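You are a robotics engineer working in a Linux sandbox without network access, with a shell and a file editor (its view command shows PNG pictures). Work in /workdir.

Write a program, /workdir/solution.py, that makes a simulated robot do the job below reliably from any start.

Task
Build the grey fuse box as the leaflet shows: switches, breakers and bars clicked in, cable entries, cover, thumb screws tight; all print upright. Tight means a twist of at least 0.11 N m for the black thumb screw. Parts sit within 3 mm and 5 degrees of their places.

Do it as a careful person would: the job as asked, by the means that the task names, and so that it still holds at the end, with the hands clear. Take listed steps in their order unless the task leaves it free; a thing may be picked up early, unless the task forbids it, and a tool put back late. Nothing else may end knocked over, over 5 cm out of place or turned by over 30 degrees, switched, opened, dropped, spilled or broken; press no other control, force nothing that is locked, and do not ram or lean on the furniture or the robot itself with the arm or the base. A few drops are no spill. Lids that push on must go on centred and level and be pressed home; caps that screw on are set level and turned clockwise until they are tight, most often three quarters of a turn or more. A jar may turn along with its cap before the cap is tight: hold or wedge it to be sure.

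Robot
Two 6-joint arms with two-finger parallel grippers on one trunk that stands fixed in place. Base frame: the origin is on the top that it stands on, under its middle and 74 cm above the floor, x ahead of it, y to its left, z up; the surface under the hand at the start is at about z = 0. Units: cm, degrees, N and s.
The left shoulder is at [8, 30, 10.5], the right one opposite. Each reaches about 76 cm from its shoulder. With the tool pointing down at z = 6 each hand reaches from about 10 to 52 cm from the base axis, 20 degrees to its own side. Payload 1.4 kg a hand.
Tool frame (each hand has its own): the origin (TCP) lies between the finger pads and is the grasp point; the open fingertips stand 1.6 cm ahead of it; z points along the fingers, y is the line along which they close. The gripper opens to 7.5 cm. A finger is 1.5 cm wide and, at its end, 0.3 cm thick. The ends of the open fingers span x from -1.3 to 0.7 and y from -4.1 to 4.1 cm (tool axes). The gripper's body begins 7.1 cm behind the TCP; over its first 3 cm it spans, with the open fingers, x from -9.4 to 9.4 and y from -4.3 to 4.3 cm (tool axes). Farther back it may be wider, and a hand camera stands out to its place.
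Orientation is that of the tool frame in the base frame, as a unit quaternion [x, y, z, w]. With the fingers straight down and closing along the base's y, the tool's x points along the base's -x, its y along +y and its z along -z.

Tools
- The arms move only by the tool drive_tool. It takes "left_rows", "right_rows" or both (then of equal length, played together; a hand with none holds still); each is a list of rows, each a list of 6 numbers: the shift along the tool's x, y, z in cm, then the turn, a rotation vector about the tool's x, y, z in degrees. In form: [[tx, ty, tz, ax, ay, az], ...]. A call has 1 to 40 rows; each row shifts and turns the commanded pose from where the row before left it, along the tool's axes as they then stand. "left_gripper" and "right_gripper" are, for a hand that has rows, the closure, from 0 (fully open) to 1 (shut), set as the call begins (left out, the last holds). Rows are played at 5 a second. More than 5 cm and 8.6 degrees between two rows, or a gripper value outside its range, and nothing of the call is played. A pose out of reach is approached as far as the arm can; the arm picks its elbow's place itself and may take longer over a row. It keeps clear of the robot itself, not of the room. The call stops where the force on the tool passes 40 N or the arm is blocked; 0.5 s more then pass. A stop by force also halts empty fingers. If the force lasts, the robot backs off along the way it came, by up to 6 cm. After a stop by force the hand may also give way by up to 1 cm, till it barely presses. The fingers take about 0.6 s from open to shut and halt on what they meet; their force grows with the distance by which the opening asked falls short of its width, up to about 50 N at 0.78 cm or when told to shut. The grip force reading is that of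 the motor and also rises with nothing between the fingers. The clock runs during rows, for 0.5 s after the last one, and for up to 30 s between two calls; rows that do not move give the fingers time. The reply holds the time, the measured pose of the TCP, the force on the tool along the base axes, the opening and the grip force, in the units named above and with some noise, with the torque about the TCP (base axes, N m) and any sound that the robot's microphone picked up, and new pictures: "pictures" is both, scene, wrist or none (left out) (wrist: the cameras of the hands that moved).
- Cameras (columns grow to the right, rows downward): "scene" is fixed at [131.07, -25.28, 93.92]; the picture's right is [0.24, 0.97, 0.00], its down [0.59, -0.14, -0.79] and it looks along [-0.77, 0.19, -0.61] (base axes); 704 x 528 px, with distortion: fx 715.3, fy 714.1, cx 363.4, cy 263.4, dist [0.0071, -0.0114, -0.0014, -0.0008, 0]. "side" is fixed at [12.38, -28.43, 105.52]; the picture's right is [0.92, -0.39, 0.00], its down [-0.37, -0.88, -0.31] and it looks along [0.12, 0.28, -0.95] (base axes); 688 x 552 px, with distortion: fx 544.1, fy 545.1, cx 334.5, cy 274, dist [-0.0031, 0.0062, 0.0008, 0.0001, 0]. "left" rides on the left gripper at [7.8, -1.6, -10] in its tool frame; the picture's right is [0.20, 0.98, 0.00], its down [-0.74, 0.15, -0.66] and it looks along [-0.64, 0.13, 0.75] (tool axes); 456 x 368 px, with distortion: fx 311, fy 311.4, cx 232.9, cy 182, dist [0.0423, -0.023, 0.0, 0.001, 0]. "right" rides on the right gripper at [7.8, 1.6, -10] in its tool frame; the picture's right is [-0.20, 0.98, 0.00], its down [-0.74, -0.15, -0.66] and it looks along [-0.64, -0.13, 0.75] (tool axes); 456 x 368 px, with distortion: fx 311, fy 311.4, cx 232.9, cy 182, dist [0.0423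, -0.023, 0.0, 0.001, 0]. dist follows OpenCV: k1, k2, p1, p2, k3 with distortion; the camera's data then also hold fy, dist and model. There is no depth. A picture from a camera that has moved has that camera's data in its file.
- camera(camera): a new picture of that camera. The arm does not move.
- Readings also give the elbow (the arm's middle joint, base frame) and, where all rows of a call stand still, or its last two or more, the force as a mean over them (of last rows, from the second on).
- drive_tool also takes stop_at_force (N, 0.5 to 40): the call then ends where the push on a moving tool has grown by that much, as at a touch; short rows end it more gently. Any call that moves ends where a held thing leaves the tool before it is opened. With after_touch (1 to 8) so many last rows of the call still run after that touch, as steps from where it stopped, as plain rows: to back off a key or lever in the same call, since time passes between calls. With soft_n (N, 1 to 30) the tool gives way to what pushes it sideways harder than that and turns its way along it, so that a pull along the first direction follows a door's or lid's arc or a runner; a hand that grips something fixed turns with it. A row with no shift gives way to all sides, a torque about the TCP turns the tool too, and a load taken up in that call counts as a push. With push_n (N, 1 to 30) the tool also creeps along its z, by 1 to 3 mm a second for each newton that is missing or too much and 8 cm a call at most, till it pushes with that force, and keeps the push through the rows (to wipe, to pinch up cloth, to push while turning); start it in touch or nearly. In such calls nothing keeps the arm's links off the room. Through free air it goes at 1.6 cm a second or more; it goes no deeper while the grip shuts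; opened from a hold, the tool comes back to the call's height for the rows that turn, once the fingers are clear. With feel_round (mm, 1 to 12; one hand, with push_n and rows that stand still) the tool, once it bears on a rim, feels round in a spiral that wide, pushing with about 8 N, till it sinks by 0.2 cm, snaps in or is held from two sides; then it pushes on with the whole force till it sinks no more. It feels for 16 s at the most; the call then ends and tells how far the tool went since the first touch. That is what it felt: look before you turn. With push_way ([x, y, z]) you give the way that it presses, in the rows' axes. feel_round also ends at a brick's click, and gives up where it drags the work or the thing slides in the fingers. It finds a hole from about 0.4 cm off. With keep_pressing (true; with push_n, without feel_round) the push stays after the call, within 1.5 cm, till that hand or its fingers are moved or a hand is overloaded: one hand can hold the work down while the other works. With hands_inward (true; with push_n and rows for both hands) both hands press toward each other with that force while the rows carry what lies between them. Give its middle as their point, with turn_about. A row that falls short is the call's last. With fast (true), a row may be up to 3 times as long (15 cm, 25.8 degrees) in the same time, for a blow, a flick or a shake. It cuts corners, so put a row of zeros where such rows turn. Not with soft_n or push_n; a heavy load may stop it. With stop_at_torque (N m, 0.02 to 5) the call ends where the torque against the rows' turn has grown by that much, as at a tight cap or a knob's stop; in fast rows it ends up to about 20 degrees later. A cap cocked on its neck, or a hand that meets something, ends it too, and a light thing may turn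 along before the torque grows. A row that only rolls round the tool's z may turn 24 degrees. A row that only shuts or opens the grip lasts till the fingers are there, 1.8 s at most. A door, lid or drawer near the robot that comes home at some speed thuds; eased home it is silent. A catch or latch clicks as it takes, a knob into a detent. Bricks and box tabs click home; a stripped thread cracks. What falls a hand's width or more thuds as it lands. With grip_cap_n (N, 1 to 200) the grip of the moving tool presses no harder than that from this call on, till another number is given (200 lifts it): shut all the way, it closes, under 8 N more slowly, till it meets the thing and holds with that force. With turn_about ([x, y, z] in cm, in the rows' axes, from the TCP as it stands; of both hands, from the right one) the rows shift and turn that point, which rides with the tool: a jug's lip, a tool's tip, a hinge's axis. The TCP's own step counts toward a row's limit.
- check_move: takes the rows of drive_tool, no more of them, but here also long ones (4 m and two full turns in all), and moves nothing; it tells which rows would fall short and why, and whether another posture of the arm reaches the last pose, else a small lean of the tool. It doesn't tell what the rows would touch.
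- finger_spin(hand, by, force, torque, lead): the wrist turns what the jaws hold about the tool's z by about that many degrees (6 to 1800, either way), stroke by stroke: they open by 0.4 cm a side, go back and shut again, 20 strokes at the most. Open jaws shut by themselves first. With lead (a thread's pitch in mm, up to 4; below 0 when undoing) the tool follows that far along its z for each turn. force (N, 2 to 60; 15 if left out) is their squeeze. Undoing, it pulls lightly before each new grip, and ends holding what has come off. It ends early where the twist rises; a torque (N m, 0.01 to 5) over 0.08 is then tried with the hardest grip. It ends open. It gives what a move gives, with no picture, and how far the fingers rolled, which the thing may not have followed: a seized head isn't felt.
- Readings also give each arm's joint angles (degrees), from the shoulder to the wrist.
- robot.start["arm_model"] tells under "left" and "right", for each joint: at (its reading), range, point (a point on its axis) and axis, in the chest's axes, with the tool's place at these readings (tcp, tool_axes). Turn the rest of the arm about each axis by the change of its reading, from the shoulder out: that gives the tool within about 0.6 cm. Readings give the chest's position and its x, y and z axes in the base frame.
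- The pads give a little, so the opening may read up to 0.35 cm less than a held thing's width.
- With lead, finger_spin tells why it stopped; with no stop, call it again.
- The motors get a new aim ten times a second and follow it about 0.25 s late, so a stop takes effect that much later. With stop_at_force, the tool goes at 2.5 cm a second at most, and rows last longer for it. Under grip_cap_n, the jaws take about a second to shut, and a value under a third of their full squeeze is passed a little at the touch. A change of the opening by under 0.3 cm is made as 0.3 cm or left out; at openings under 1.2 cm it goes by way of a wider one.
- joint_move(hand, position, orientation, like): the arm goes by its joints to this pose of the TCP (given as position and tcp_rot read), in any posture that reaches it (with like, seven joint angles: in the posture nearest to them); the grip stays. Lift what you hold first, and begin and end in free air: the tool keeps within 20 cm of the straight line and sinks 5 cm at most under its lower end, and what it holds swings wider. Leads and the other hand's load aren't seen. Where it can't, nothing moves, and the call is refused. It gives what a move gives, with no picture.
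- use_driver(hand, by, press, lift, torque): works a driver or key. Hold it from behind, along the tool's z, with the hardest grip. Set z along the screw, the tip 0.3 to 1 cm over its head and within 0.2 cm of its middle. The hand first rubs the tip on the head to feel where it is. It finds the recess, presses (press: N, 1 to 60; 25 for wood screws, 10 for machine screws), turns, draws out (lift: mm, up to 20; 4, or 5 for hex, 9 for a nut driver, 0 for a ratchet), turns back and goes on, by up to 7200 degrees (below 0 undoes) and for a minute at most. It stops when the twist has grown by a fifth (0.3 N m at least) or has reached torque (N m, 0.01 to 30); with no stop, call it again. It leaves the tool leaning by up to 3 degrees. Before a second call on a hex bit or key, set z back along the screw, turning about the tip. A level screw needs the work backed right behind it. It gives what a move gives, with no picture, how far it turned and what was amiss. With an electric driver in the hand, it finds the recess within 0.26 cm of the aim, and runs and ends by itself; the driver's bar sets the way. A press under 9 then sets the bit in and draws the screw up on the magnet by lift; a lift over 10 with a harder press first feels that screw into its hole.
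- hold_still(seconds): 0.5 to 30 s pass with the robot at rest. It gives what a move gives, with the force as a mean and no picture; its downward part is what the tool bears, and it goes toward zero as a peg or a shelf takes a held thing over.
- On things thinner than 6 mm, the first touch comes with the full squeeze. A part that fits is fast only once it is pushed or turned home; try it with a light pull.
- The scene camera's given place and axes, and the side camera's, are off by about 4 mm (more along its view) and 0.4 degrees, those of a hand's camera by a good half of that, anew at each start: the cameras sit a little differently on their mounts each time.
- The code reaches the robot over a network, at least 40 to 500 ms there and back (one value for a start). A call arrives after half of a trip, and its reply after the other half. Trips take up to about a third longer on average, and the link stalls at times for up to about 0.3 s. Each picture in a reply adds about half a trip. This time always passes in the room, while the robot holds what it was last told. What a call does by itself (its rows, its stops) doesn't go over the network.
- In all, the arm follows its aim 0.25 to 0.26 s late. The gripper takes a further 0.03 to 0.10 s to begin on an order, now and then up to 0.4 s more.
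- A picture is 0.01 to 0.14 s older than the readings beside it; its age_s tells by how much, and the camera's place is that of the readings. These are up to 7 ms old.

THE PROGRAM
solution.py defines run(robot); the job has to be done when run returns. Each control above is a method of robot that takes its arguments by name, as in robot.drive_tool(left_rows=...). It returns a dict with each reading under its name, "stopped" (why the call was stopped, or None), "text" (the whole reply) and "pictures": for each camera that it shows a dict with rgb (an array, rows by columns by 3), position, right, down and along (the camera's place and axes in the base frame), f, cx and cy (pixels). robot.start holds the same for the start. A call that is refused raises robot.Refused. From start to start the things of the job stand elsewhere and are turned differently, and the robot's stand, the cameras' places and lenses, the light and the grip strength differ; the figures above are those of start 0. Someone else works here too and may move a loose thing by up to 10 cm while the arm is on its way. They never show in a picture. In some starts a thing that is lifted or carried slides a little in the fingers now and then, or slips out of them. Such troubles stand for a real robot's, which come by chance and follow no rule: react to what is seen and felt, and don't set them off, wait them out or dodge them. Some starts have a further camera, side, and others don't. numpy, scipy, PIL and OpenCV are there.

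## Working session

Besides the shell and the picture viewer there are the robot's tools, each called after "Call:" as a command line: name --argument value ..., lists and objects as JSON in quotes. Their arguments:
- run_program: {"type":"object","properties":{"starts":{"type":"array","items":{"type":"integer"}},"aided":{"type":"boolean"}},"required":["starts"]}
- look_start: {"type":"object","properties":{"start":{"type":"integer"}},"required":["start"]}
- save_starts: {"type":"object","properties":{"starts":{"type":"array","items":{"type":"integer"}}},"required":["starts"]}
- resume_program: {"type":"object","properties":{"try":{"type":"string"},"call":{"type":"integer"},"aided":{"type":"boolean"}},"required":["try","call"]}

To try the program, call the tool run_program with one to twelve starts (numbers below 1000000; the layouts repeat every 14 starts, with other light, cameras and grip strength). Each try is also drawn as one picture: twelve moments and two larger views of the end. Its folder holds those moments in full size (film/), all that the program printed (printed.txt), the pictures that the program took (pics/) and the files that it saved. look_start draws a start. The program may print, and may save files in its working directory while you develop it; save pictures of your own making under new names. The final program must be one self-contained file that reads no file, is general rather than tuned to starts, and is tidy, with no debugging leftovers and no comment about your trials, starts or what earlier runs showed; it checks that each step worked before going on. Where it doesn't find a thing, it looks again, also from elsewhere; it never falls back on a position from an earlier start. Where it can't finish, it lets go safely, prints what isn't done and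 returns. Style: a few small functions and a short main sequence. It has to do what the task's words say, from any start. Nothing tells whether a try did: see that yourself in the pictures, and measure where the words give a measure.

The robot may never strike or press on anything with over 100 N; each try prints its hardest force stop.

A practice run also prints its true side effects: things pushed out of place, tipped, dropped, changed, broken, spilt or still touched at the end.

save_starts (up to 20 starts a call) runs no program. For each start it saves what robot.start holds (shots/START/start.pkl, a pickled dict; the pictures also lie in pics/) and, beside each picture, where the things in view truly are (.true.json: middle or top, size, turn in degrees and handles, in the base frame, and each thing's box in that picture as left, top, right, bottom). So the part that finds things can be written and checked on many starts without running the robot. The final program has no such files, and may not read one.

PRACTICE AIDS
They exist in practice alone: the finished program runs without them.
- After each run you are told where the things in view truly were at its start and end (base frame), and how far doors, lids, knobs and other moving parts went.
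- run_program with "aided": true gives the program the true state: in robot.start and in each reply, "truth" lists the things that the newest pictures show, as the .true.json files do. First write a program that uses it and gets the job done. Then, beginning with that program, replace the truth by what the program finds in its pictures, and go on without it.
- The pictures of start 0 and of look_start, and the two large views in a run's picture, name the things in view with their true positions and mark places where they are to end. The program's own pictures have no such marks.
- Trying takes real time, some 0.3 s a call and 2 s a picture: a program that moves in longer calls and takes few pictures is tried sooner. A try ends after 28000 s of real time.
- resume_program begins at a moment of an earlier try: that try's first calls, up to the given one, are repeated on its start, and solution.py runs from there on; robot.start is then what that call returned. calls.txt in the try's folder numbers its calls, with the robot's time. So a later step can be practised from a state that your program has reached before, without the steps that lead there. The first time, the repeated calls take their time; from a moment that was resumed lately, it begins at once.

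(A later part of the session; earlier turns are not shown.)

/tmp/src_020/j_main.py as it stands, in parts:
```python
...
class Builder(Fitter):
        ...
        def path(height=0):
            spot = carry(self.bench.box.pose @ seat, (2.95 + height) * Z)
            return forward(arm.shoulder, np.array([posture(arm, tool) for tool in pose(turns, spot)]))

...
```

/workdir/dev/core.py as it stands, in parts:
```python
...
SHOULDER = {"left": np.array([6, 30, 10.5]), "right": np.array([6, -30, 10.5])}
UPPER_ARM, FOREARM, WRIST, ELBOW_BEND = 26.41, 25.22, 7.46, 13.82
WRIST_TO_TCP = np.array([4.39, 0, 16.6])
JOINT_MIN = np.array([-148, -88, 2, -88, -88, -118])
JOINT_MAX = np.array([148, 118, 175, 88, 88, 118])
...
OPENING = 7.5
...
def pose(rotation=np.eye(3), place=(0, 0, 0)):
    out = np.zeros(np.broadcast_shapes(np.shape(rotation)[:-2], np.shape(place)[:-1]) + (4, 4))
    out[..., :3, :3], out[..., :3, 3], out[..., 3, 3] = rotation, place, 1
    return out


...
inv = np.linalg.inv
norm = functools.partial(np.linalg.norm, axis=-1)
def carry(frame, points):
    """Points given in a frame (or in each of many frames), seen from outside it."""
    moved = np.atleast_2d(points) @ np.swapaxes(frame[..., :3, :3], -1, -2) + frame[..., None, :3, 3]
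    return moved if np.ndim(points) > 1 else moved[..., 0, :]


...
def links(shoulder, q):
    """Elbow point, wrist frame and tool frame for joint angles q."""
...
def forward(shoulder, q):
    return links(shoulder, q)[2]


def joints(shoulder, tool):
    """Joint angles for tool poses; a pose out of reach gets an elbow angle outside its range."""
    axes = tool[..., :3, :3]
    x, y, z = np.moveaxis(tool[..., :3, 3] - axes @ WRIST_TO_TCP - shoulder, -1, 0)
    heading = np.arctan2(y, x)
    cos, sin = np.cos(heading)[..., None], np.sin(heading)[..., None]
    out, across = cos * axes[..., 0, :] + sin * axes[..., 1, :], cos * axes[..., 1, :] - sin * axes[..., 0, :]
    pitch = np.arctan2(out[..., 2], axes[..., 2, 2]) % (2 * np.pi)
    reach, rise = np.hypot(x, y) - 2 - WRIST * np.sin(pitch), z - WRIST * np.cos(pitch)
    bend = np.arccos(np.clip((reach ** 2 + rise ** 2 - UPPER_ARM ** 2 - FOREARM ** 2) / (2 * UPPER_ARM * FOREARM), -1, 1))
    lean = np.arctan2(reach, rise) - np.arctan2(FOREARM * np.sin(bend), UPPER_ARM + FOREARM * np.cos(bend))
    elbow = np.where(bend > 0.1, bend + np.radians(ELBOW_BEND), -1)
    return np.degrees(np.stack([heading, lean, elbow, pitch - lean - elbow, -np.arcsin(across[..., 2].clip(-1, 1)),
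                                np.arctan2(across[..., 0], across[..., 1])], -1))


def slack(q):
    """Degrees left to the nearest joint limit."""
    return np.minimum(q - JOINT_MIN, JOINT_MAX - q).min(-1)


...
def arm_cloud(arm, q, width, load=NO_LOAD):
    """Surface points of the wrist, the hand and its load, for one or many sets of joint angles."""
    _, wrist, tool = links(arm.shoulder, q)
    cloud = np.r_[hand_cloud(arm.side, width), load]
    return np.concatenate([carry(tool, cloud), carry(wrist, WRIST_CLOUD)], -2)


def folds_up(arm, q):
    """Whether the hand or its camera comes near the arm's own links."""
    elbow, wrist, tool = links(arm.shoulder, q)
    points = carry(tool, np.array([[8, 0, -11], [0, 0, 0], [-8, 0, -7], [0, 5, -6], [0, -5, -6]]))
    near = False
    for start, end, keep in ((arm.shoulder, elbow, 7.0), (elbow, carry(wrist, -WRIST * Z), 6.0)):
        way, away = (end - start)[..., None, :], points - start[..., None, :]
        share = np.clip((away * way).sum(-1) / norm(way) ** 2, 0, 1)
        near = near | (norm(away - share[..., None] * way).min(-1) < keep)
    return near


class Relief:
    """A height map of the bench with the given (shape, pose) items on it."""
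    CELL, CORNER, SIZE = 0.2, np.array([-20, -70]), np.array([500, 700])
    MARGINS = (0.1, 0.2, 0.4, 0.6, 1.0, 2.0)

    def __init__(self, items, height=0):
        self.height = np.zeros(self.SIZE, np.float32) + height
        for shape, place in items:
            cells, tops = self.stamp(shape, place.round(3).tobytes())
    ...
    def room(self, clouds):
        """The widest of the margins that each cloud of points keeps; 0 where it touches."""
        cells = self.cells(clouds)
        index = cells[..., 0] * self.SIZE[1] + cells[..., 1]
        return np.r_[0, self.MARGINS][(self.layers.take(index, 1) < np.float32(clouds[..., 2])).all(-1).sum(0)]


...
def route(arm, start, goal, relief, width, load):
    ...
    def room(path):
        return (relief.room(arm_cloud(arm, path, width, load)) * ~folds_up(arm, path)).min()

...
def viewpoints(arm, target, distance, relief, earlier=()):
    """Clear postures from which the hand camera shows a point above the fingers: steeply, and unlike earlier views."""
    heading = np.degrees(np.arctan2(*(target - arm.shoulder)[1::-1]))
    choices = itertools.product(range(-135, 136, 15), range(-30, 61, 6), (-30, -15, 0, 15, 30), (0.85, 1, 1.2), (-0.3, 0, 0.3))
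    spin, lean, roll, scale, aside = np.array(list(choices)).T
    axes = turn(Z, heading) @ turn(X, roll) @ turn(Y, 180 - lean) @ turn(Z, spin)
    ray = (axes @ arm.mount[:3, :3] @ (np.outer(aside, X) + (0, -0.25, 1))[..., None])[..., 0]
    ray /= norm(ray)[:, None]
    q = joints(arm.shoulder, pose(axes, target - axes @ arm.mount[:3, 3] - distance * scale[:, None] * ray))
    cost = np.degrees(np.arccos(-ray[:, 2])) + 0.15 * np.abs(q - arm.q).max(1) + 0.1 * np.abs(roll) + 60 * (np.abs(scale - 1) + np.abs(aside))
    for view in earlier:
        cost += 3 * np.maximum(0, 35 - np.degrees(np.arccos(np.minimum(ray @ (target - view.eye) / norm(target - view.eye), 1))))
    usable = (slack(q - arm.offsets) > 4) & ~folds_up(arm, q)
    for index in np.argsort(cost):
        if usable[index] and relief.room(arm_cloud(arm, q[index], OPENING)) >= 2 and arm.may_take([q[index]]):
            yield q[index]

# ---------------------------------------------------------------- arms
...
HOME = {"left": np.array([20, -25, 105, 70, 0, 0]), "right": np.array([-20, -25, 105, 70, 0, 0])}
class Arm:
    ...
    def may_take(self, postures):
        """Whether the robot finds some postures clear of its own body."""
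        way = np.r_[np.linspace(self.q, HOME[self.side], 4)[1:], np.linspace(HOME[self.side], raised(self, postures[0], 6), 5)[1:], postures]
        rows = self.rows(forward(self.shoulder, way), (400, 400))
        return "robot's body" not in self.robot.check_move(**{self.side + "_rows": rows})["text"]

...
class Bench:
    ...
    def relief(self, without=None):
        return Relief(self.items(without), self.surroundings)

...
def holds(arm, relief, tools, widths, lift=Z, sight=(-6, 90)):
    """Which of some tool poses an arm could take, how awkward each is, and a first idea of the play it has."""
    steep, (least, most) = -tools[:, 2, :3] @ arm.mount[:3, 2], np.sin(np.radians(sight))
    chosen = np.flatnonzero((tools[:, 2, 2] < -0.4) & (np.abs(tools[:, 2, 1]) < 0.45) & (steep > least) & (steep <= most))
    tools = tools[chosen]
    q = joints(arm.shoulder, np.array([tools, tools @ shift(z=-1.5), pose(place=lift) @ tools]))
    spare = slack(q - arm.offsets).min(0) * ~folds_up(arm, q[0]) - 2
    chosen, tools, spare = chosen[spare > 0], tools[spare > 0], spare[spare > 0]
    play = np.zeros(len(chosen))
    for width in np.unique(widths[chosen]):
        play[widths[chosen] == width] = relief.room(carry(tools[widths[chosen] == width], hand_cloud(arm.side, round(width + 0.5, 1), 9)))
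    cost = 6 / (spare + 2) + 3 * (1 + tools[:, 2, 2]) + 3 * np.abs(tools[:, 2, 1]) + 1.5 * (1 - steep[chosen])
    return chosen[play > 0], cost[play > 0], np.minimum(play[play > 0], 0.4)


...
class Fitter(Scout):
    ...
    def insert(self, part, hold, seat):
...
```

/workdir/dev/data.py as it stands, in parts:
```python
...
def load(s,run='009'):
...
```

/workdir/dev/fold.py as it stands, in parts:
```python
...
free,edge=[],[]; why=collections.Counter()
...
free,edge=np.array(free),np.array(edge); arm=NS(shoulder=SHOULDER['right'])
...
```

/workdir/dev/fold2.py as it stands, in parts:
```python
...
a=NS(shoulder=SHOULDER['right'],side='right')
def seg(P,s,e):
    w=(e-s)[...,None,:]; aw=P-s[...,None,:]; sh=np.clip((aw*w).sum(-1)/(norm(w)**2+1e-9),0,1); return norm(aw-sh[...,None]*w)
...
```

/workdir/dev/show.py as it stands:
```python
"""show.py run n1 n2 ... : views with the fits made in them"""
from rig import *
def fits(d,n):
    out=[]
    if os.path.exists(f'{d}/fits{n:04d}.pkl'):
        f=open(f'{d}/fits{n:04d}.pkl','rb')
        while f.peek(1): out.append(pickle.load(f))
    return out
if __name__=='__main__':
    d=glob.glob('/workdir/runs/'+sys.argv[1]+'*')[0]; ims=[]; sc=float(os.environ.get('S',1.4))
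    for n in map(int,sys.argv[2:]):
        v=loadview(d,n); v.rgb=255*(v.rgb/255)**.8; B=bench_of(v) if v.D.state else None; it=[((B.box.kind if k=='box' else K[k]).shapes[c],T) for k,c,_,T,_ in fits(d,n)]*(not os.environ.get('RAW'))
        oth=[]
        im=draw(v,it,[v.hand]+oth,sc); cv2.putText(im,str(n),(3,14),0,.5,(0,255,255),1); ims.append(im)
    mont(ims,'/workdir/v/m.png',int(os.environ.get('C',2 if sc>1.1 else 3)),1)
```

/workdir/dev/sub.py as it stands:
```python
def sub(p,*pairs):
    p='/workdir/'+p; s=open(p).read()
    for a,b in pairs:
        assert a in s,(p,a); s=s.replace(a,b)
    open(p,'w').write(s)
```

```bash
cd /workdir; cat > dev/fold3.py <<'E'
from fold2 import *
fe,ff=pickle.load(open('/tmp/f.pkl','rb'))
E=edge[(fe[:,2]>9)&(fe[:,5]>9)]; Fr=free[(ff[:,0]<11.5)|(ff[:,1]<9)]
print(len(E),len(Fr))
Q=np.r_[E,Fr]; el,wr,tool=links(a.shoulder,Q); n=len(Q); S=np.tile(a.shoulder,(n,1)); u=np.stack([np.cos(np.radians(Q[:,0])),np.sin(np.radians(Q[:,0])),0*Q[:,0]],1); j1=S+2*u
def clear(x,K):
    P=carry(tool,x[:4*K].reshape(K,4)[:,:3]); r=x[:4*K].reshape(K,4)[:,3]; b=x[4*K:]
    d1=seg(P,S+b[0]*Z+b[4]*u,S+b[1]*Z+b[4]*u)-r-b[2]
    d2=seg(P,j1,el)-r-b[3]
    d3=norm(P-(S+(b[5],b[6],b[7]))[:,None])-r-b[8]
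    return np.stack([d1,d2,d3],-1)
def res(x,K):
    c=clear(x,K).min((1,2)); return np.r_[c[:len(E)],np.minimum(c[len(E):],0)*1.5]
rng=np.random.default_rng(0); out=[]
for K in (2,3,4,6):
  best=None
  for t in range(6):
    base=np.array([[0,0,-1,1.5],[7,1.6,-10,2],[-5,0,-7,3],[-4,0,-14,3],[0,4,-7,2],[0,-4,-7,2]])[:K]+rng.normal(0,1,(K,4))
    x=np.r_[base.ravel(),-8,2,5,3,0,0,0,-8,4]
    r=least_squares(res,x,args=(K,),loss='soft_l1',f_scale=.3,max_nfev=40)
    if best is None or r.cost<best.cost: best=r
  c=clear(best.x,K); m=c.min((1,2)); print(K,round(best.cost,1),best.x[:4*K].reshape(K,4).round(1).tolist(),best.x[4*K:].round(1))
  print('  edge',np.percentile(m[:len(E)],[0,2,10,50,90,98,100]).round(1),'free',np.percentile(m[len(E):],[0,.2,1,5]).round(1),collections.Counter(zip(*np.unravel_index(c[:len(E)].reshape(len(E),-1).argmin(1),(K,3)))).most_common())
E
time dev/py dev/fold3.py 2>&1 | sed 's/np.int64//g'
```

```text
404 5501
2 66.0 [[-3.3, -0.1, -5.9, 6.5], [7.2, 1.7, -12.4, 2.1]] [-1.9  1.4  5.2  4.8  0.6  1.9 -9.9 -4.7  0.9]
  edge [-2.5 -1.2 -0.4  0.2  1.2  2.7  5.5] free [-2.2 -1.1 -0.3  0.4] [(((0), (1)), 144), (((1), (1)), 138), (((0), (2)), 55), (((1), (0)), 39), (((0), (0)), 24), (((1), (2)), 4)]
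3 64.4 [[4.4, -8.4, 0.9, 9.3], [8.3, 1.7, -11.5, 13.7], [-3.3, -0.1, -6.0, 18.5]] [-0.3 -0.3 -6.6 -8.1  1.3  0.6 -5.1 -4.7 -7.7]
  edge [-2.2 -1.1 -0.4  0.2  1.3  2.7  4.4] free [-1.9 -1.  -0.2  0.4] [(((2), (0)), 154), (((1), (1)), 105), (((1), (0)), 62), (((2), (2)), 55), (((0), (2)), 12), (((0), (0)), 12), (((1), (2)), 4)]
4 55.0 [[-0.5, -4.0, -3.5, 8.3], [8.6, 1.7, -11.3, 7.8], [-2.5, 1.5, -5.7, 11.4], [-3.9, -2.2, -6.7, 10.7]] [-0.8 -0.6 -0.5 -2.5  0.9  0.2 -7.  -5.  -2.7]
  edge [-1.6 -0.9 -0.4  0.2  1.2  2.8  4.6] free [-1.3 -0.7 -0.2  0.4] [(((1), (1)), 106), (((0), (0)), 74), (((1), (0)), 64), (((2), (0)), 63), (((3), (0)), 32), (((0), (2)), 29), (((3), (2)), 18), (((2), (2)), 14), (((1), (2)), 4)]
6 49.7 [[-0.6, -2.9, 2.0, 0.0], [8.5, 1.7, -11.2, 7.1], [-5.1, 0.0, -6.4, 11.8], [-3.0, 0.4, -13.1, -1.1], [-0.1, 4.1, -5.3, 7.7], [-0.8, -3.9, -3.7, 7.7]] [-1.4 -0.4 -0.3 -1.8  1.6  0.3 -9.1 -5.4 -3.4]
  edge [-1.2 -0.6 -0.3  0.2  1.2  2.7  4.5] free [-1.2 -0.6 -0.2  0.4] [(((1), (1)), 105), (((5), (0)), 84), (((1), (0)), 64), (((2), (0)), 58), (((4), (0)), 41), (((5), (2)), 26), (((2), (2)), 19), (((1), (2)), 4), (((4), (2)), 3)]
real	1m16.249s
user	1m11.244s
sys	0m4.967s
```

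```bash
cd /workdir; cat > dev/fold4.py <<'E'
from fold2 import *
fe,ff=pickle.load(open('/tmp/f.pkl','rb'))
E=edge[(fe[:,2]>9)&(fe[:,5]>9)]
def gap(q,pts,rad,rr=(5,5,2.5)):
    el,wr,tool=links(a.shoulder,q); P=carry(tool,pts); S=np.tile(a.shoulder,(len(q),1))
    return np.stack([(seg(P,s,e)-rad-r).min(1) for (s,e),r in zip(((S-6*Z,S),(S,el),(el,carry(wr,-WRIST*Z))),rr)],1)
for pts,rad in [([[7.5,1.6,-12],[-3.3,0,-6],[0,0,0]],[2,6.5,2]),([[7.5,0,-12],[-3.3,0,-6],[0,0,0]],[2.5,6.5,2]),([[7.5,0,-12],[-3.3,0,-6],[0,0,0]],[2.5,6.5,3.5]),([[7.5,0,-12],[-3.3,0,-6]],[2.5,6.5]),([[7.5,0,-12],[-3,0,-5.5]],[2.5,7])]:
    pts,rad=np.array(pts,float),np.array(rad); g,h=gap(E,pts,rad),gap(free,pts,rad)
    print(pts.tolist(),rad,'fore',np.percentile(h[:,2],[0,.1,1]).round(1))
    for sel in ([0,1],[1]):
      print('  ',sel,[(m,round((g[:,sel].min(1)<m).mean(),2),round((h[:,sel].min(1)<m).mean(),3)) for m in (0,.5,1,1.5,2,3)])
q=np.array([[-18,-20,152,72,-48,64],HOME['right']],float); print(gap(q,pts,rad))
m=g.min(1)>2
for x,y in zip(E[m],g[m]): print(x.round(),y.round(1),forward(a.shoulder,x)[:3,3].round())
E
dev/py dev/fold4.py | sed 's/np.float64//g'
```

```text
[[7.5, 1.6, -12.0], [-3.3, 0.0, -6.0], [0.0, 0.0, 0.0]] [2.  6.5 2. ] fore [3.2 4.5 5.8]
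   [0, 1] [(0, (0.03), (0.0)), (0.5, (0.12), (0.002)), (1, (0.25), (0.004)), (1.5, (0.44), (0.009)), (2, (0.67), (0.016)), (3, (0.85), (0.034))]
   [1] [(0, (0.03), (0.0)), (0.5, (0.1), (0.002)), (1, (0.23), (0.004)), (1.5, (0.43), (0.008)), (2, (0.65), (0.015)), (3, (0.85), (0.034))]
[[7.5, 0.0, -12.0], [-3.3, 0.0, -6.0], [0.0, 0.0, 0.0]] [2.5 6.5 2. ] fore [2.9 4.  5.2]
   [0, 1] [(0, (0.13), (0.002)), (0.5, (0.23), (0.005)), (1, (0.33), (0.009)), (1.5, (0.48), (0.014)), (2, (0.69), (0.023)), (3, (0.87), (0.043))]
   [1] [(0, (0.13), (0.002)), (0.5, (0.22), (0.005)), (1, (0.32), (0.009)), (1.5, (0.46), (0.014)), (2, (0.67), (0.022)), (3, (0.86), (0.042))]
[[7.5, 0.0, -12.0], [-3.3, 0.0, -6.0], [0.0, 0.0, 0.0]] [2.5 6.5 3.5] fore [2.9 4.  5.2]
   [0, 1] [(0, (0.13), (0.002)), (0.5, (0.24), (0.005)), (1, (0.35), (0.009)), (1.5, (0.51), (0.015)), (2, (0.71), (0.023)), (3, (0.87), (0.043))]
   [1] [(0, (0.13), (0.002)), (0.5, (0.22), (0.005)), (1, (0.33), (0.009)), (1.5, (0.48), (0.014)), (2, (0.68), (0.022)), (3, (0.87), (0.042))]
[[7.5, 0.0, -12.0], [-3.3, 0.0, -6.0]] [2.5 6.5] fore [2.9 4.  5.2]
   [0, 1] [(0, (0.13), (0.002)), (0.5, (0.23), (0.005)), (1, (0.33), (0.009)), (1.5, (0.48), (0.014)), (2, (0.69), (0.023)), (3, (0.87), (0.043))]
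   [1] [(0, (0.13), (0.002)), (0.5, (0.22), (0.005)), (1, (0.32), (0.009)), (1.5, (0.46), (0.014)), (2, (0.67), (0.022)), (3, (0.86), (0.042))]
[[7.5, 0.0, -12.0], [-3.0, 0.0, -5.5]] [2.5 7. ] fore [2.9 4.  5.2]
   [0, 1] [(0, (0.14), (0.003)), (0.5, (0.26), (0.006)), (1, (0.43), (0.01)), (1.5, (0.63), (0.017)), (2, (0.79), (0.026)), (3, (0.9), (0.046))]
   [1] [(0, (0.13), (0.002)), (0.5, (0.25), (0.005)), (1, (0.41), (0.01)), (1.5, (0.6), (0.016)), (2, (0.78), (0.025)), (3, (0.89), (0.046))]
[[ 0.77  0.77  5.98]
 [12.68  7.84  8.27]]
[-52.   5. 134.  70.  -6.  21.] [2.9 2.  8.5] [ 15. -36.   4.]
[-52. -39. 138.  73. -46. -65.] [2.3 2.3 8.1] [ 20. -34.  11.]
[ 23. -12. 150.  55. -41.  94.] [4.6 4.8 7.4] [ 13. -11.   6.]
[-21. -34. 138.  55. -35. -33.] [2.4 2.4 8.5] [ 25. -29.  10.]
[-90.  22. 128.  74. -27.  14.] [5.  3.  6.6] [ 14. -41.   4.]
[ 16. -31. 138.  53.  17. -11.] [2.6 2.1 8.9] [ 24. -30.   9.]
[-84.  19. 124.  74.  -6.   4.] [5.8 2.3 7.4] [  9. -42.   3.]
[-70. -18. 137.  69. -12. -58.] [2.9 2.9 9.1] [ 10. -42.   5.]
[-91. -33. 137.  82. -29.  79.] [2.1 2.1 8.2] [ 18. -40.  13.]
[-102.  -34.  152.   52.  -35.   70.] [3.6 3.6 8. ] [ 16. -46.   7.]
[-21. -31. 138.  81.  31. -88.] [2.4 2.4 8.1] [ 12. -45.  13.]
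[-69. -30. 150.  53.  -9.  68.] [2.8 3.  9. ] [ 17. -41.   3.]
[-92.  17. 145.  55. -47.  38.] [3.9 5.2 6.8] [ 20. -41.   3.]
[-96.  -8. 144.  52. -34.  88.] [6.8 7.1 8. ] [ 17. -48.   5.]
[-85.  29. 122.  83. -20.  18.] [5.1 3.7 5.4] [ 14. -40.   5.]
[-49. -57. 162.  39.  36.  61.] [3.7 3.7 8.6] [ 12. -47.   4.]
[ 62.  18. 134.  69.  15. -25.] [3.  3.5 8.4] [ 16. -25.   2.]
[ 76. -17. 144.  61.  22. -66.] [3.5 3.6 8.6] [ 19. -20.   5.]
[-59. -19. 137.  62. -14. -31.] [3.  2.5 9.1] [ 15. -41.   5.]
[-68. -16. 142.  73. -58. -98.] [4.3 4.3 7.4] [ 22. -37.   7.]
[ 80. -31. 150.  58.  26. -61.] [2.2 2.2 8.5] [ 19. -20.   6.]
[-78. -29. 149.  36. -62. -52.] [6.3 6.8 7. ] [ 22. -45.   8.]
[-50. -24. 139.  70.  19.  82.] [2.4 2.4 9. ] [ 14. -41.   5.]
[-54. -52. 147.  59.  -3. -60.] [2.1 2.1 9.1] [ 12. -44.   8.]
[-111.   21.  125.   79.  -22.   34.] [5.8 5.8 6.8] [ 10. -45.   5.]
[ 59. -61. 149.  34. -28. -22.] [2.2 2.2 8.7] [11. -9. 15.]
[-94. -39. 134.  72. -23. -39.] [3.  2.2 8.9] [  9. -43.  11.]
[ 37.   2. 131.  73. -18.  23.] [4.5 3.7 7.4] [ 11. -18.   6.]
[-79.   0. 135.  68. -18.  19.] [4.  2.5 8.2] [ 14. -40.   4.]
[-97. -23. 147.  53. -24.  42.] [4.1 4.2 8.6] [ 14. -44.   4.]
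[ 14. -38. 138.  61. -38. -44.] [2.3 2.3 8.4] [ 19. -19.  11.]
[-78. -17. 134.  74. -18. -70.] [2.8 2.8 9.1] [ 10. -42.   6.]
[ 43.   4. 138.  63. -35.  21.] [5.1 3.3 7.7] [  7. -14.   5.]
[ -4. -47. 139.  56.  -8. -28.] [2.2 2.1 9.1] [ 23. -31.  11.]
[ 65. -25. 136.  82.  24. -95.] [2.1 2.1 8.4] [ 21. -24.  11.]
[-94. -17. 145.  55. -28.  27.] [3.9 2.8 8.5] [ 15. -43.   4.]
[-53. -31. 144.  62.   6. -52.] [2.5 2.5 9. ] [ 10. -43.   6.]
[-87. -39. 153.  31. -53. -48.] [6.4 6.6 7.6] [ 18. -49.   9.]
[ 49.  21. 127.  81.   6. -19.] [2.7 2.2 6.4] [ 14. -26.   5.]
[-29. -22. 138.  48.  28.   5.] [2.1 2.  8.6] [ 18. -46.   7.]
[ 54.  18. 125.  74.  -8.  32.] [5.8 5.8 8.4] [ 10. -17.   3.]
[-54. -32. 149.  48. -47. -59.] [4.5 4.7 8. ] [ 23. -37.   6.]
[ 13. -17. 155.  54. -46.  83.] [3.  3.3 6.8] [ 14. -13.   6.]
[ 61. -25. 135.  76.  11.  81.] [2.1 2.1 9.1] [ 11. -18.   7.]
[ 76. -36. 148.  55.   5. -52.] [2.9 2.9 9.1] [ 14. -17.   4.]
[-100.    8.  131.   71.   -5.   78.] [5.3 5.7 9. ] [  9. -45.   2.]
[-78. -11. 137.  64. -12.  30.] [4.1 3.8 9. ] [ 14. -41.   4.]
[ 76. -12. 147.  53.  28. -68.] [4.4 4.9 8.4] [ 20. -19.   3.]
[ 73.   1. 148.  53.  34. -33.] [2.6 3.3 8.2] [ 19. -25.   2.]
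[-85. -23. 157.  46. -40.  61.] [3.3 3.7 7.7] [ 21. -40.   5.]
[ 53. -57. 160.  43. -18. -66.] [3.2 3.2 9.1] [ 16. -15.   4.]
[-102.   -8.  135.   70.   -7.   87.] [4.3 4.4 9. ] [  9. -45.   4.]
[ 20. -34. 137.  73. -48. -65.] [2.4 2.4 8. ] [ 14. -17.  11.]
[ 23. -17. 153.  54. -45.  79.] [3.7 3.8 7. ] [ 11. -12.   7.]
[-44. -53. 160.  49.  13. -94.] [2.1 2.2 8.9] [ 12. -47.   5.]
[-106.   20.  124.   82.  -24.   23.] [5.7 4.6 5.5] [ 11. -44.   7.]
[ 67. -21. 150.  63.  41. -56.] [2.3 2.3 6.9] [ 22. -27.   8.]
[ 57. -15. 128.  84.   5.  64.] [2.3 2.3 8.9] [ 10. -20.   9.]
[-71. -33. 141.  65.  -8. -77.] [3.  3.  9.1] [  9. -45.   6.]
[ 56. -52. 160.  19.  -9. -15.] [2.1 2.4 9.1] [ 18. -10.   7.]
[ 66.  16. 140.  65.  28. -34.] [2.2 3.7 8. ] [ 19. -26.   2.]
[-68.  -1. 127.  84.  20. 104.] [4.2 4.1 8.9] [ 10. -43.   6.]
[-84. -39. 157.  41. -21.  88.] [5.  5.1 8.6] [ 18. -46.   5.]
[-87. -20. 146.  60. -25.  44.] [2.6 2.7 8.5] [ 16. -40.   5.]
[-93.   6. 126.  81.  -8.  24.] [4.3 3.7 6.8] [  9. -41.   7.]
[ 63. -19. 147.  49.  29.  45.] [2.8 2.9 8.7] [ 17. -19.   2.]
[-69. -24. 148.  60. -33.  71.] [3.  3.  8.1] [ 22. -37.   7.]
[ 54. -32. 154.  49.  21. -93.] [3.7 3.9 8.6] [ 23. -23.   4.]
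[-94.  -3. 160.  43. -60.  75.] [3.5 4.2 4.8] [ 22. -42.   6.]
[-56. -13. 136.  69.  -4. -57.] [3.3 3.3 9.1] [ 11. -42.   5.]
[-97.  -3. 144.  66. -47.  30.] [3.9 3.9 5.9] [ 18. -41.   8.]
[-12.   3. 152.  59.  57. -58.] [3.2 3.5 5. ] [ 12. -48.   7.]
[-51. -36. 143.  45. -34. -31.] [2.7 2.7 8.5] [ 24. -40.   9.]
[-86.  43. 115.  83. -12.  20.] [6.5 4.8 5.9] [ 12. -42.   2.]
[-126.  -18.  151.   50.  -42.   72.] [5.1 5.2 7.4] [  9. -50.   6.]
[-87.   3. 133.  70. -23.  13.] [4.7 2.1 7.6] [ 14. -41.   5.]
[-15.  10. 147.  55.  43. -31.] [2.9 3.4 7.5] [ 11. -45.   3.]
[ 68.  20. 120.  79.   5. -14.] [7.  3.5 6.7] [ 13. -19.   4.]
[-76.   7. 123.  77. -11.   4.] [6.2 2.3 6.7] [ 13. -42.   7.]
[-42. -40. 134.  68. -37. -39.] [2.3 2.  8.4] [ 21. -33.  13.]
[-44. -59. 162.  39.  20.  53.] [3.2 3.3 9. ] [ 17. -44.   3.]
[ -10.  -35.  138.   74.   25. -102.] [3.2 3.2 8.5] [ 18. -43.  12.]
[-78. -45. 156.  48.  14.  95.] [3.4 3.4 9.1] [ 10. -47.   4.]
[-86. -37. 144.  57.   3.  46.] [3.5 3.5 9.1] [  9. -45.   6.]
```

```bash
cd /workdir; cat > dev/fold5.py <<'E'
from fold2 import *
fe,ff=pickle.load(open('/tmp/f.pkl','rb'))
E=edge[(fe[:,2]>9)&(fe[:,5]>9)]
pts,rad=np.array([[7.5,0,-12],[-3,0,-5.5]]),np.array([2.5,7])
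def gap(q,L,r):
    el,wr,tool=links(a.shoulder,q); P=carry(tool,pts); S=np.tile(a.shoulder,(len(q),1)); F=S*(1,1,0)
    return np.stack([(seg(P,s,e)-rad-r).min(1) for (s,e),r in zip(((F-L*Y,F+L*Y),(S,el),(el,carry(wr,-WRIST*Z))),(r,5,2.5))],1).min(1)
for L,r in ((8,-9),(8,4),(8,5),(10,4),(10,3),(10,5),(12,3)):
    g,h=gap(E,L,r),gap(free,L,r); print(L,r,[(m,round((g<m).mean(),2),round((h<m).mean(),3)) for m in (1,1.5,2,2.5,3,4)])
import glob,json
P=[]
for f in glob.glob('/workdir/shots/*/pics/*scene*.true.json')+glob.glob('/workdir/shots/*/*scene*.true.json'):
    J=json.load(open(f)); J=J if isinstance(J,list) else J.get('things',J)
    for t in J:
        c=t.get('centre') or t.get('middle') or t.get('top')
        if c: P.append((t['name'],c))
d=[(round(min(norm(np.array(c[:2])-(6,s*30)) for s in(-1,1)),1),n,tuple(np.round(c))) for n,c in P]
print(len(P),sorted(set(d))[:15])
E
dev/py dev/fold5.py | sed 's/np.float64//g'; cat dev/plk.py dev/flp.py | head -70
```

```text
8 -9 [(1, (0.41), (0.01)), (1.5, (0.6), (0.016)), (2, (0.78), (0.025)), (2.5, (0.86), (0.034)), (3, (0.89), (0.046)), (4, (0.95), (0.077))]
8 4 [(1, (0.46), (0.011)), (1.5, (0.67), (0.018)), (2, (0.88), (0.028)), (2.5, (0.95), (0.038)), (3, (0.98), (0.05)), (4, (1.0), (0.082))]
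8 5 [(1, (0.52), (0.013)), (1.5, (0.73), (0.021)), (2, (0.92), (0.031)), (2.5, (0.99), (0.041)), (3, (1.0), (0.053)), (4, (1.0), (0.085))]
10 4 [(1, (0.5), (0.013)), (1.5, (0.71), (0.02)), (2, (0.91), (0.03)), (2.5, (0.98), (0.041)), (3, (0.99), (0.053)), (4, (1.0), (0.084))]
10 3 [(1, (0.44), (0.011)), (1.5, (0.67), (0.018)), (2, (0.86), (0.028)), (2.5, (0.94), (0.038)), (3, (0.98), (0.05)), (4, (1.0), (0.081))]
10 5 [(1, (0.56), (0.016)), (1.5, (0.77), (0.024)), (2, (0.94), (0.034)), (2.5, (0.99), (0.044)), (3, (1.0), (0.057)), (4, (1.0), (0.089))]
12 3 [(1, (0.48), (0.013)), (1.5, (0.69), (0.02)), (2, (0.88), (0.03)), (2.5, (0.96), (0.04)), (3, (0.99), (0.053)), (4, (1.0), (0.084))]
240 [((8.9), 'black cable entry', ((13.0), (-25.0), (1.0))), ((9.5), 'black thumb screw', ((15.0), (-33.0), (1.0))), ((11.3), 'black cable entry', ((17.0), (-29.0), (1.0))), ((11.5), 'black cable entry', ((15.0), (-37.0), (1.0))), ((11.9), 'black cable entry', ((16.0), (-24.0), (1.0))), ((12.3), 'black cable entry', ((16.0), (-38.0), (1.0))), ((12.3), 'black thumb screw', ((18.0), (-33.0), (1.0))), ((13.2), 'black cable entry', ((19.0), (-31.0), (1.0))), ((13.4), 'black cable entry', ((19.0), (-30.0), (1.0))), ((13.5), 'black thumb screw', ((16.0), (-20.0), (1.0))), ((13.8), 'black cable entry', ((20.0), (-29.0), (1.0))), ((14.0), 'black thumb screw', ((15.0), (-20.0), (2.0))), ((14.7), 'black thumb screw', ((20.0), (-27.0), (2.0))), ((15.4), 'black cable entry', ((20.0), (-37.0), (1.0))), ((15.4), 'black thumb screw', ((21.0), (-29.0), (1.0)))]
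"""plk.py run_start ck kindsuffix step : plan from a checkpoint"""
from rig import *
def setup(run,n):
    d='/workdir/runs/'+run.replace('_','_start'); F=restore(None,d,int(n)); Arm.may_take=lambda s,p:True
    return F
if __name__=='__main__':
    F=setup(*sys.argv[1:3]); B=F.bench; kind,col,seat=STEPS[int(sys.argv[3])]
    for p in B.parts:
        if p.kind is kind and p.colour==col:
            t=time.time()
            try: core.plan(B,F.arms,p,B.box.pose@seat@kind.twins,[]); print(p.centre,'c%.0f'%DEBUG[-2][-1],desc(DEBUG[-1],kind),'%.1fs'%(time.time()-t))
            except Trouble as e: print(p.centre,e)
    rel=B.relief(p); fr,w,poor=grips(kind)
    for s in B.box.pose@seat@kind.twins:
        for a in F.arms:
            for seating in (0,1):
                c,cost,play=holds(a,rel,s@fr,w,s[:3,:3]@kind.way_in,seating); print(a.side,seating,len(c),sorted(set(w[c])),play.max() if len(c) else 0)
"""planner from upside-down entries"""
from rig import *
import time
class Rb:
    def check_move(s,**k): return dict(text='')
for run,n in (('024_start372',1934),('024_start374',2382)):
    d='/workdir/runs/'+run; ck=max(int(f[-8:-4]) for f in glob.glob(d+'/ck*.pkl') if int(f[-8:-4])<n)
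    F=restore(None,d,ck)
    for a in F.arms: a.may_take=lambda p:True
    v=loadview(d,n); ns=sorted(int(f[-8:-4]) for f in glob.glob(d+'/v*.pkl')); v0=loadview(d,ns[ns.index(n)-1])
    p=min([p for p in F.bench.parts if p.kind is ENTRY],key=lambda p:norm(v.pixels(p.centre)-(228,110)))
    f=F.bench.review([v0,v],p); print(run,f.score,f.centre,f.pose[2,2]); p.pose=f.pose
    seats=F.bench.box.pose@STEPS[10][2]@ENTRY.twins
    for yaw in range(0,180,30):
        c=p.centre; p.pose=pose(turn(Z,30),c)@pose(place=-c)@p.pose; t=time.time()
        try: core.plan(F.bench,F.arms,p,seats,[]); print('%.0fs c%.0f'%(time.time()-t,DEBUG[-2][-1]),desc(DEBUG[-1],ENTRY))
        except Trouble as e: print(e)
```

```bash
cd /workdir; cat runs/02[2-8]_*/printed.txt | grep -i "trouble" | cut -c1-130 | sed 's/[0-9.]\+/N/g' | sort | uniq -c | sort -rn | head -40; grep -l "body" runs/02[2-8]_*/printed.txt; grep -c "robot's body" runs/02[4-8]_*/calls.txt | grep -v ":0" | head -40; head -5 runs/028_start401/calls.txt
```

```text
     16 Trouble: the thumb screw does not go in
     13 Trouble: no clear place to look from
     12 Trouble: a part slipped from the fingers
      7 Trouble: the hand is too near the robot's body
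      6 Trouble: the earth bar is not rightly in the fingers
      5 Trouble: the fingers met something beside the cable entry
      3 Trouble: the fuse box is not where it was
      3 Trouble: no switch is to be found
      2 Trouble: the switch is not rightly in the fingers
      2 Trouble: the switch has moved
      2 Trouble: the cover is not rightly in the fingers
      2 Trouble: the breaker does not go in
      2 Trouble: no way to take the earth bar to its place
      1 Trouble: the thumb screw is not rightly in the fingers
      1 Trouble: the thumb screw has moved
      1 Trouble: the screw does not lie in the fingers as it seemed
      1 Trouble: the right arm was stopped: stopped in row N (right hand): the arm was blocked (arm near the robot's body); the commanded 
      1 Trouble: the neutral bar is not rightly in the fingers
      1 Trouble: the fingers met something beside the switch
      1 Trouble: the fingers met something beside the neutral bar
      1 Trouble: the fingers met something beside the earth bar
      1 Trouble: the earth bar does not go in
      1 Trouble: no way to take the thumb screw to its place
      1 Trouble: no way to take the neutral bar to its place
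      1 Trouble: no earth bar is to be found
runs/025_start378/printed.txt
runs/025_start381/printed.txt
runs/025_start382/printed.txt
runs/025_start388/printed.txt
runs/028_start399/printed.txt
runs/028_start401/printed.txt
1 1.3 s drive_tool
2 3.1 s drive_tool
3 4.2 s drive_tool
4 6.1 s drive_tool
5 6.4 s check_move
```

```bash
cd /workdir; ls runs/028_start401/pics | head -5; cat runs/028_start401/pics/$(ls runs/028_start401/pics | grep json | head -6 | tail -1); cat dev/real.py | head -40
```

```text
000_left.json
000_left.png
000_right.json
000_right.png
000_scene.json
{"position": [46.69, 33.88, 32.9], "right": [-0.5904, -0.8063, -0.0343], "down": [-0.7752, 0.5548, 0.302], "along": [-0.2245, 0.205, -0.9526], "f": 311.0, "cx": 232.9, "cy": 182.0, "fy": 311.4, "dist": [0.0423, -0.023, 0.0, 0.001, 0], "model": "radial", "age_s": 0.019}"""replay of an unaided run's pictures"""
from show import *
import json
def opened(run):
    d='/workdir/runs/'+run.replace('_','_start')+'/pics/'; F={}
    for f in glob.glob(d+'*.png'):
        if 'left' in f or 'right' in f: F[int(os.path.basename(f).split('_')[0]),f.split('_')[-1][:-4]]=f
    def pic(k):
        p=json.load(open(F[k][:-4]+'.json')); p['rgb']=cv2.imread(F[k])[...,::-1]; return p
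    def cam(p): return pose(Rotation.from_matrix(np.transpose([p[k] for k in('right','down','along')])).as_matrix(),p['position'])
    return F,pic,cam
def replay(run):
    F,pic,cam=opened(run); S=pickle.load(open('/workdir/shots/%s/start.pkl'%run[4:],'rb'))
    robot=NS(start=S,Refused=KeyError); arms={s:Arm(robot,s) for s in SHOULDER}
    nominal={s:inv(a.read)@cam(S['pictures'][s]) for s,a in arms.items()}
    def view(n,width=7.5):
        k=next(k for k in F if k[0]==n); a=arms[k[1]]; p=pic(k); a.reading=joints(SHOULDER[k[1]],cam(p)@inv(nominal[k[1]])); a.width=width; v=View(p,a); v.n=n; return v
    ns=sorted(k[0] for k in F if k[0]); views=[view(n) for n in ns[:23]]
    return Bench(calibrate(list(arms.values()),views),views),view,ns
```

```bash
cd /workdir; cat > dev/fold6.py <<'E'
from fold2 import *
import json
pts,rad=np.array([[7.5,0,-12],[-3,0,-5.5]]),np.array([2.5,7])
def gap(q,S,L=10,r=5):
    el,wr,tool=links(S,q); P=carry(tool,pts); S=np.tile(S,(len(q),1)); F=S*(1,1,0)
    return np.stack([(seg(P,s,e)-rad-r).min(1) for (s,e),r in zip(((F-L*Y,F+L*Y),(S,el),(el,carry(wr,-WRIST*Z))),(r,5,2.5))],1)
def cam(p): return pose(Rotation.from_matrix(np.transpose([p[k] for k in('right','down','along')])).as_matrix(),p['position'])
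for d in sorted(glob.glob('/workdir/runs/02[58]_*')):
    out=[]
    for s,y in(('left',-1.6),('right',1.6)):
        M=cam(dict(position=(7.8,y,-10),right=(-.2*y/1.6,.98,0),down=(-.74,-.15*y/1.6,-.66),along=(-.64,-.13*y/1.6,.75)))
        fs=sorted(glob.glob(d+'/pics/*_%s.json'%s)); T=np.array([cam(json.load(open(f)))@inv(M) for f in fs]); q=joints(SHOULDER[s],T); g=gap(q,SHOULDER[s])
        out+=[(round(g[i].min(),1),int(g[i].argmin()),s[0],int(os.path.basename(fs[i]).split('_')[0]),tuple(T[i,:3,3].round().astype(int).tolist())) for i in range(len(q)) if g[i].min()<3]
    print(d[-12:],len(out),sorted(out)[:7])
E
dev/py dev/fold6.py | sed 's/np.float64//g; s/[(),'"'"']//g'
```

```text
025_start378 5 [2.1 1 r 1527 15 -36 6 2.2 1 r 1343 16 -34 8 2.6 1 r 1340 17 -38 9 2.6 1 r 1521 16 -37 5 2.7 1 r 1516 16 -37 8]
025_start379 0 []
025_start380 1 [2.8 1 l 1306 23 30 10]
025_start381 17 [0.2 0 l 1694 9 13 7 0.5 1 r 1799 13 -25 8 0.6 1 r 1909 13 -25 8 0.8 1 r 1748 15 -25 8 0.8 1 r 1902 16 -27 8 0.9 0 r 2467 15 -18 5 1.0 1 r 1792 16 -27 8]
025_start382 25 [0.8 1 l 764 18 18 11 1.0 0 l 330 12 17 5 1.1 1 r 1849 14 -32 6 1.4 1 r 465 15 -22 12 1.6 1 r 548 13 -22 12 1.8 0 l 337 13 17 5 1.8 1 l 2260 18 32 6]
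025_start383 3 [2.7 1 r 1602 19 -31 6 2.9 1 r 1596 19 -31 5 3.0 1 r 1592 19 -30 7]
025_start384 5 [2.8 1 r 1587 15 -13 5 2.8 1 r 1593 15 -13 5 2.8 1 r 1800 18 -33 5 3.0 1 r 1790 18 -33 7 3.0 1 r 1794 19 -33 5]
025_start385 2 [1.3 1 l 155 13 20 12 3.0 0 r 243 16 -4 3]
025_start386 4 [2.0 0 r 1226 16 -13 5 2.4 1 r 2909 19 -32 7 2.7 1 r 2915 20 -32 5 3.0 1 r 2921 20 -31 5]
025_start387 4 [1.2 1 r 1551 16 -29 5 1.3 1 r 1539 17 -29 7 1.4 1 r 1544 17 -29 4 2.5 1 r 1532 19 -30 8]
025_start388 25 [-0.8 0 r 2193 14 -20 5 0.5 0 l 445 13 17 4 0.6 0 r 2162 15 -20 5 0.7 0 r 2156 15 -18 4 1.3 1 r 1946 16 -23 5 1.6 0 l 440 12 17 6 1.6 1 r 1940 16 -23 4]
025_start389 5 [1.0 1 r 1686 15 -38 5 1.6 1 r 1679 16 -38 5 2.2 1 r 1674 16 -39 7 2.7 1 r 1567 18 -35 7 2.9 0 r 296 15 -6 9]
028_start390 1 [-8.2 2 l 717 37 -9 16]
028_start391 5 [1.5 0 l 1878 6 13 5 1.7 0 l 1866 4 14 7 1.7 0 r 1595 12 -8 7 2.0 0 l 1885 5 13 5 2.3 0 l 1863 7 12 8]
028_start394 1 [3.0 0 l 211 12 9 5]
028_start395 11 [0.1 0 l 1599 9 13 7 0.5 0 r 2146 15 -18 6 0.8 0 r 2154 16 -19 7 0.9 1 r 1802 13 -25 6 1.1 1 r 1651 16 -25 9 1.3 0 r 2141 14 -17 7 1.3 1 r 1796 14 -25 5]
028_start396 1 [2.7 1 l 281 16 17 11]
028_start397 2 [2.9 1 r 1591 19 -31 5 2.9 1 r 1597 19 -31 6]
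028_start398 4 [2.8 1 r 1395 15 -14 5 2.9 1 r 1583 18 -33 5 3.0 1 r 1402 15 -13 6 3.0 1 r 1551 18 -35 8]
028_start399 12 [0.9 0 l 228 16 20 4 1.0 0 l 220 15 19 4 2.4 1 l 197 14 20 10 2.4 1 r 1845 18 -26 8 2.5 0 l 179 16 21 5 2.7 1 r 2016 17 -25 6 2.7 1 r 2821 20 -21 4]
028_start400 7 [1.9 1 r 2116 19 -31 7 2.1 0 l 1447 15 15 4 2.1 1 r 2101 20 -29 8 2.6 1 r 2123 20 -32 5 2.7 1 r 2098 20 -26 7 2.8 1 r 2129 20 -31 5 2.8 1 r 2308 20 -24 5]
028_start401 3 [0.4 1 r 325 17 -18 10 1.8 1 r 313 17 -16 9 2.1 1 l 282 15 17 11]
028_start402 17 [-0.4 0 r 2328 13 -18 4 -0.1 0 r 2335 14 -19 5 0.0 1 l 293 15 28 11 1.1 0 r 2323 12 -17 6 1.3 1 r 2166 16 -23 5 1.7 1 r 2160 17 -23 4 1.8 1 l 290 16 28 12]
028_start403 6 [1.9 0 l 1261 23 19 8 2.2 1 r 1698 16 -38 6 2.7 1 r 1692 17 -37 5 2.9 1 l 925 23 31 9 3.0 1 l 730 11 14 12 3.0 1 r 1898 18 -15 7]
```

```bash
cd /workdir; cp -r src src_bak_028; grep -n "folds_up" src/*.py dev/*.py | grep -v "core.py\|solution_\|fold[0-9]*.py" ; dev/py - <<'E'
import sys; sys.path.insert(0,'dev')
from sub import sub
sub('src/a_geo.py',('JOINT_MIN = np.array([-148, -88, 2, -88, -88, -118])','JOINT_MIN = np.array([-148, -88, 22, -88, -88, -118])'),
 ('"""Joint angles for tool poses; a pose out of reach gets an elbow angle outside its range."""','"""Joint angles for tool poses; a pose out of reach gets a straight elbow, which lies outside the range in use."""'),
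 ('elbow = np.where(bend > 0.1, bend + np.radians(ELBOW_BEND), -1)','elbow = bend + np.radians(ELBOW_BEND)'))
s=open('src/e_room.py').read()
old=s[s.index('def folds_up'):s.index('class Relief')]
new='''def elbow_room(arm, q):
    """About how far the hand and its camera are from the arm's own foot and links. The robot stops somewhere below 2.5."""
    elbow, wrist, tool = links(arm.shoulder, q)
    balls, radii, foot, gaps = carry(tool, np.array([[7.5, 0, -12], [-3, 0, -5.5]])), np.array([2.5, 7]), arm.shoulder * (1, 1, 0), []
    for start, end, radius in ((foot - 10 * Y, foot + 10 * Y, 4), (arm.shoulder, elbow, 5), (elbow, carry(wrist, -WRIST * Z), 2.5)):
        way, away = (end - start)[..., None, :], balls - start[..., None, :]
        share = np.clip((away * way).sum(-1) / norm(way) ** 2, 0, 1)
        gaps.append((norm(away - share[..., None] * way) - radii).min(-1) - radius)
    return np.min(gaps, 0)


'''
sub('src/e_room.py',(old,new),('* ~folds_up(arm, path)).min()','* (elbow_room(arm, path) > -0.5)).min()'),
 ('''    usable = (slack(q - arm.offsets) > 4) & ~folds_up(arm, q)
    for index in np.argsort(cost):
        if usable[index] and relief.room(arm_cloud(arm, q[index], OPENING)) >= 2 and arm.may_take([q[index]]):
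            yield q[index]
''','''    cost += 20 * np.maximum(0, 4 - elbow_room(arm, q))
    usable = (slack(q - arm.offsets) > 4) & (elbow_room(arm, q) > 2)
    clear = (q[index] for index in np.argsort(cost) if usable[index] and relief.room(arm_cloud(arm, q[index], OPENING)) >= 2)
    return (goal for goal in itertools.islice(clear, 150) if arm.may_take([goal]))
'''))
sub('src/h_plan.py',('* ~folds_up(arm, q[0]) - 2','* (elbow_room(arm, q[0]) > 0) - 2'))
sub('src/j_main.py',('& ~folds_up(arm, q)','& (elbow_room(arm, q) > 2)'))
E
grep -n "folds_up" src/*.py; cat runs/028_start401/printed.txt | cut -c1-260 | head -30; sed -n 290,335p runs/028_start401/calls.txt | tr '\n' ';'
```

```text
src/e_room.py:34:def folds_up(arm, q):
src/e_room.py:111:        return (relief.room(arm_cloud(arm, path, width, load)) * ~folds_up(arm, path)).min()
src/e_room.py:146:    usable = (slack(q - arm.offsets) > 4) & ~folds_up(arm, q)
src/h_plan.py:56:    spare = slack(q - arm.offsets).min(0) * ~folds_up(arm, q[0]) - 2
src/j_main.py:16:        fine = (slack(q - arm.offsets) > 5) & (relief.room(arm_cloud(arm, q, HEAD_OPENING)) > 0.1) & ~folds_up(arm, q)
dev/exp4.py:8:        ok=(lean<3.1)&(slack(q-arm.offsets)>1)&(relief.room(arm_cloud(arm,q,3.6))>0.1)&~folds_up(arm,q)
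dev/exp4.py:45:        if slack(q)<3 or folds_up(arm,q) or bare.room(arm_cloud(arm,q,3.0))==0: continue
dev/t.py:5:        if (n,'right') in F: T=cam(pic((n,'right')))@inv(nom); q=joints(SHOULDER['right'],T); print(run,n,q.round(),T[:3,3].round(1),'tilt %.0f'%np.degrees(np.arccos(-T[2,2])),folds_up(a,q))
Trouble: the right arm was stopped: stopped in row 1 (right hand): the arm was blocked (arm near the robot's body); the commanded pose is now the measured one
Trouble: no clear place to look from
Trouble: no clear place to look from
Trouble: no clear place to look from
Trouble: no clear place to look from
Trouble: no clear place to look from
Trouble: no clear place to look from
Gave up: the switch could not be mounted. Not done: switch mounted, switch mounted, breaker mounted, breaker mounted, breaker mounted, breaker mounted, breaker mounted, neutral bar mounted, earth bar mounted, cable entry mounted, cable entry mounted, cover mou
290 297.4 s drive_tool;291 297.7 s check_move;292 298.8 s drive_tool;293 300.4 s drive_tool;294 300.6 s camera;295 301.1 s check_move;296 302.0 s drive_tool;297 302.3 s check_move;298 302.6 s check_move;299 302.8 s check_move;300 303.1 s check_move;301 303.4 s check_move;302 303.6 s check_move;303 304.0 s check_move;304 304.3 s check_move;305 304.6 s check_move;306 305.0 s check_move;307 305.2 s check_move;308 305.5 s check_move;309 305.7 s check_move;310 306.0 s check_move;311 306.3 s check_move;312 306.6 s check_move;313 306.8 s check_move;314 307.1 s check_move;315 307.3 s check_move;316 307.6 s check_move;317 307.9 s check_move;318 308.1 s check_move;319 308.4 s check_move;320 308.6 s check_move;321 308.9 s check_move;322 309.2 s check_move;323 309.4 s check_move;324 309.7 s check_move;325 310.0 s check_move;326 310.2 s check_move;327 310.5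 s check_move;328 310.8 s check_move;329 311.1 s check_move;330 311.3 s check_move;331 311.6 s check_move;332 311.8 s check_move;333 312.1 s check_move;334 312.4 s check_move;335 312.6 s check_move;
```

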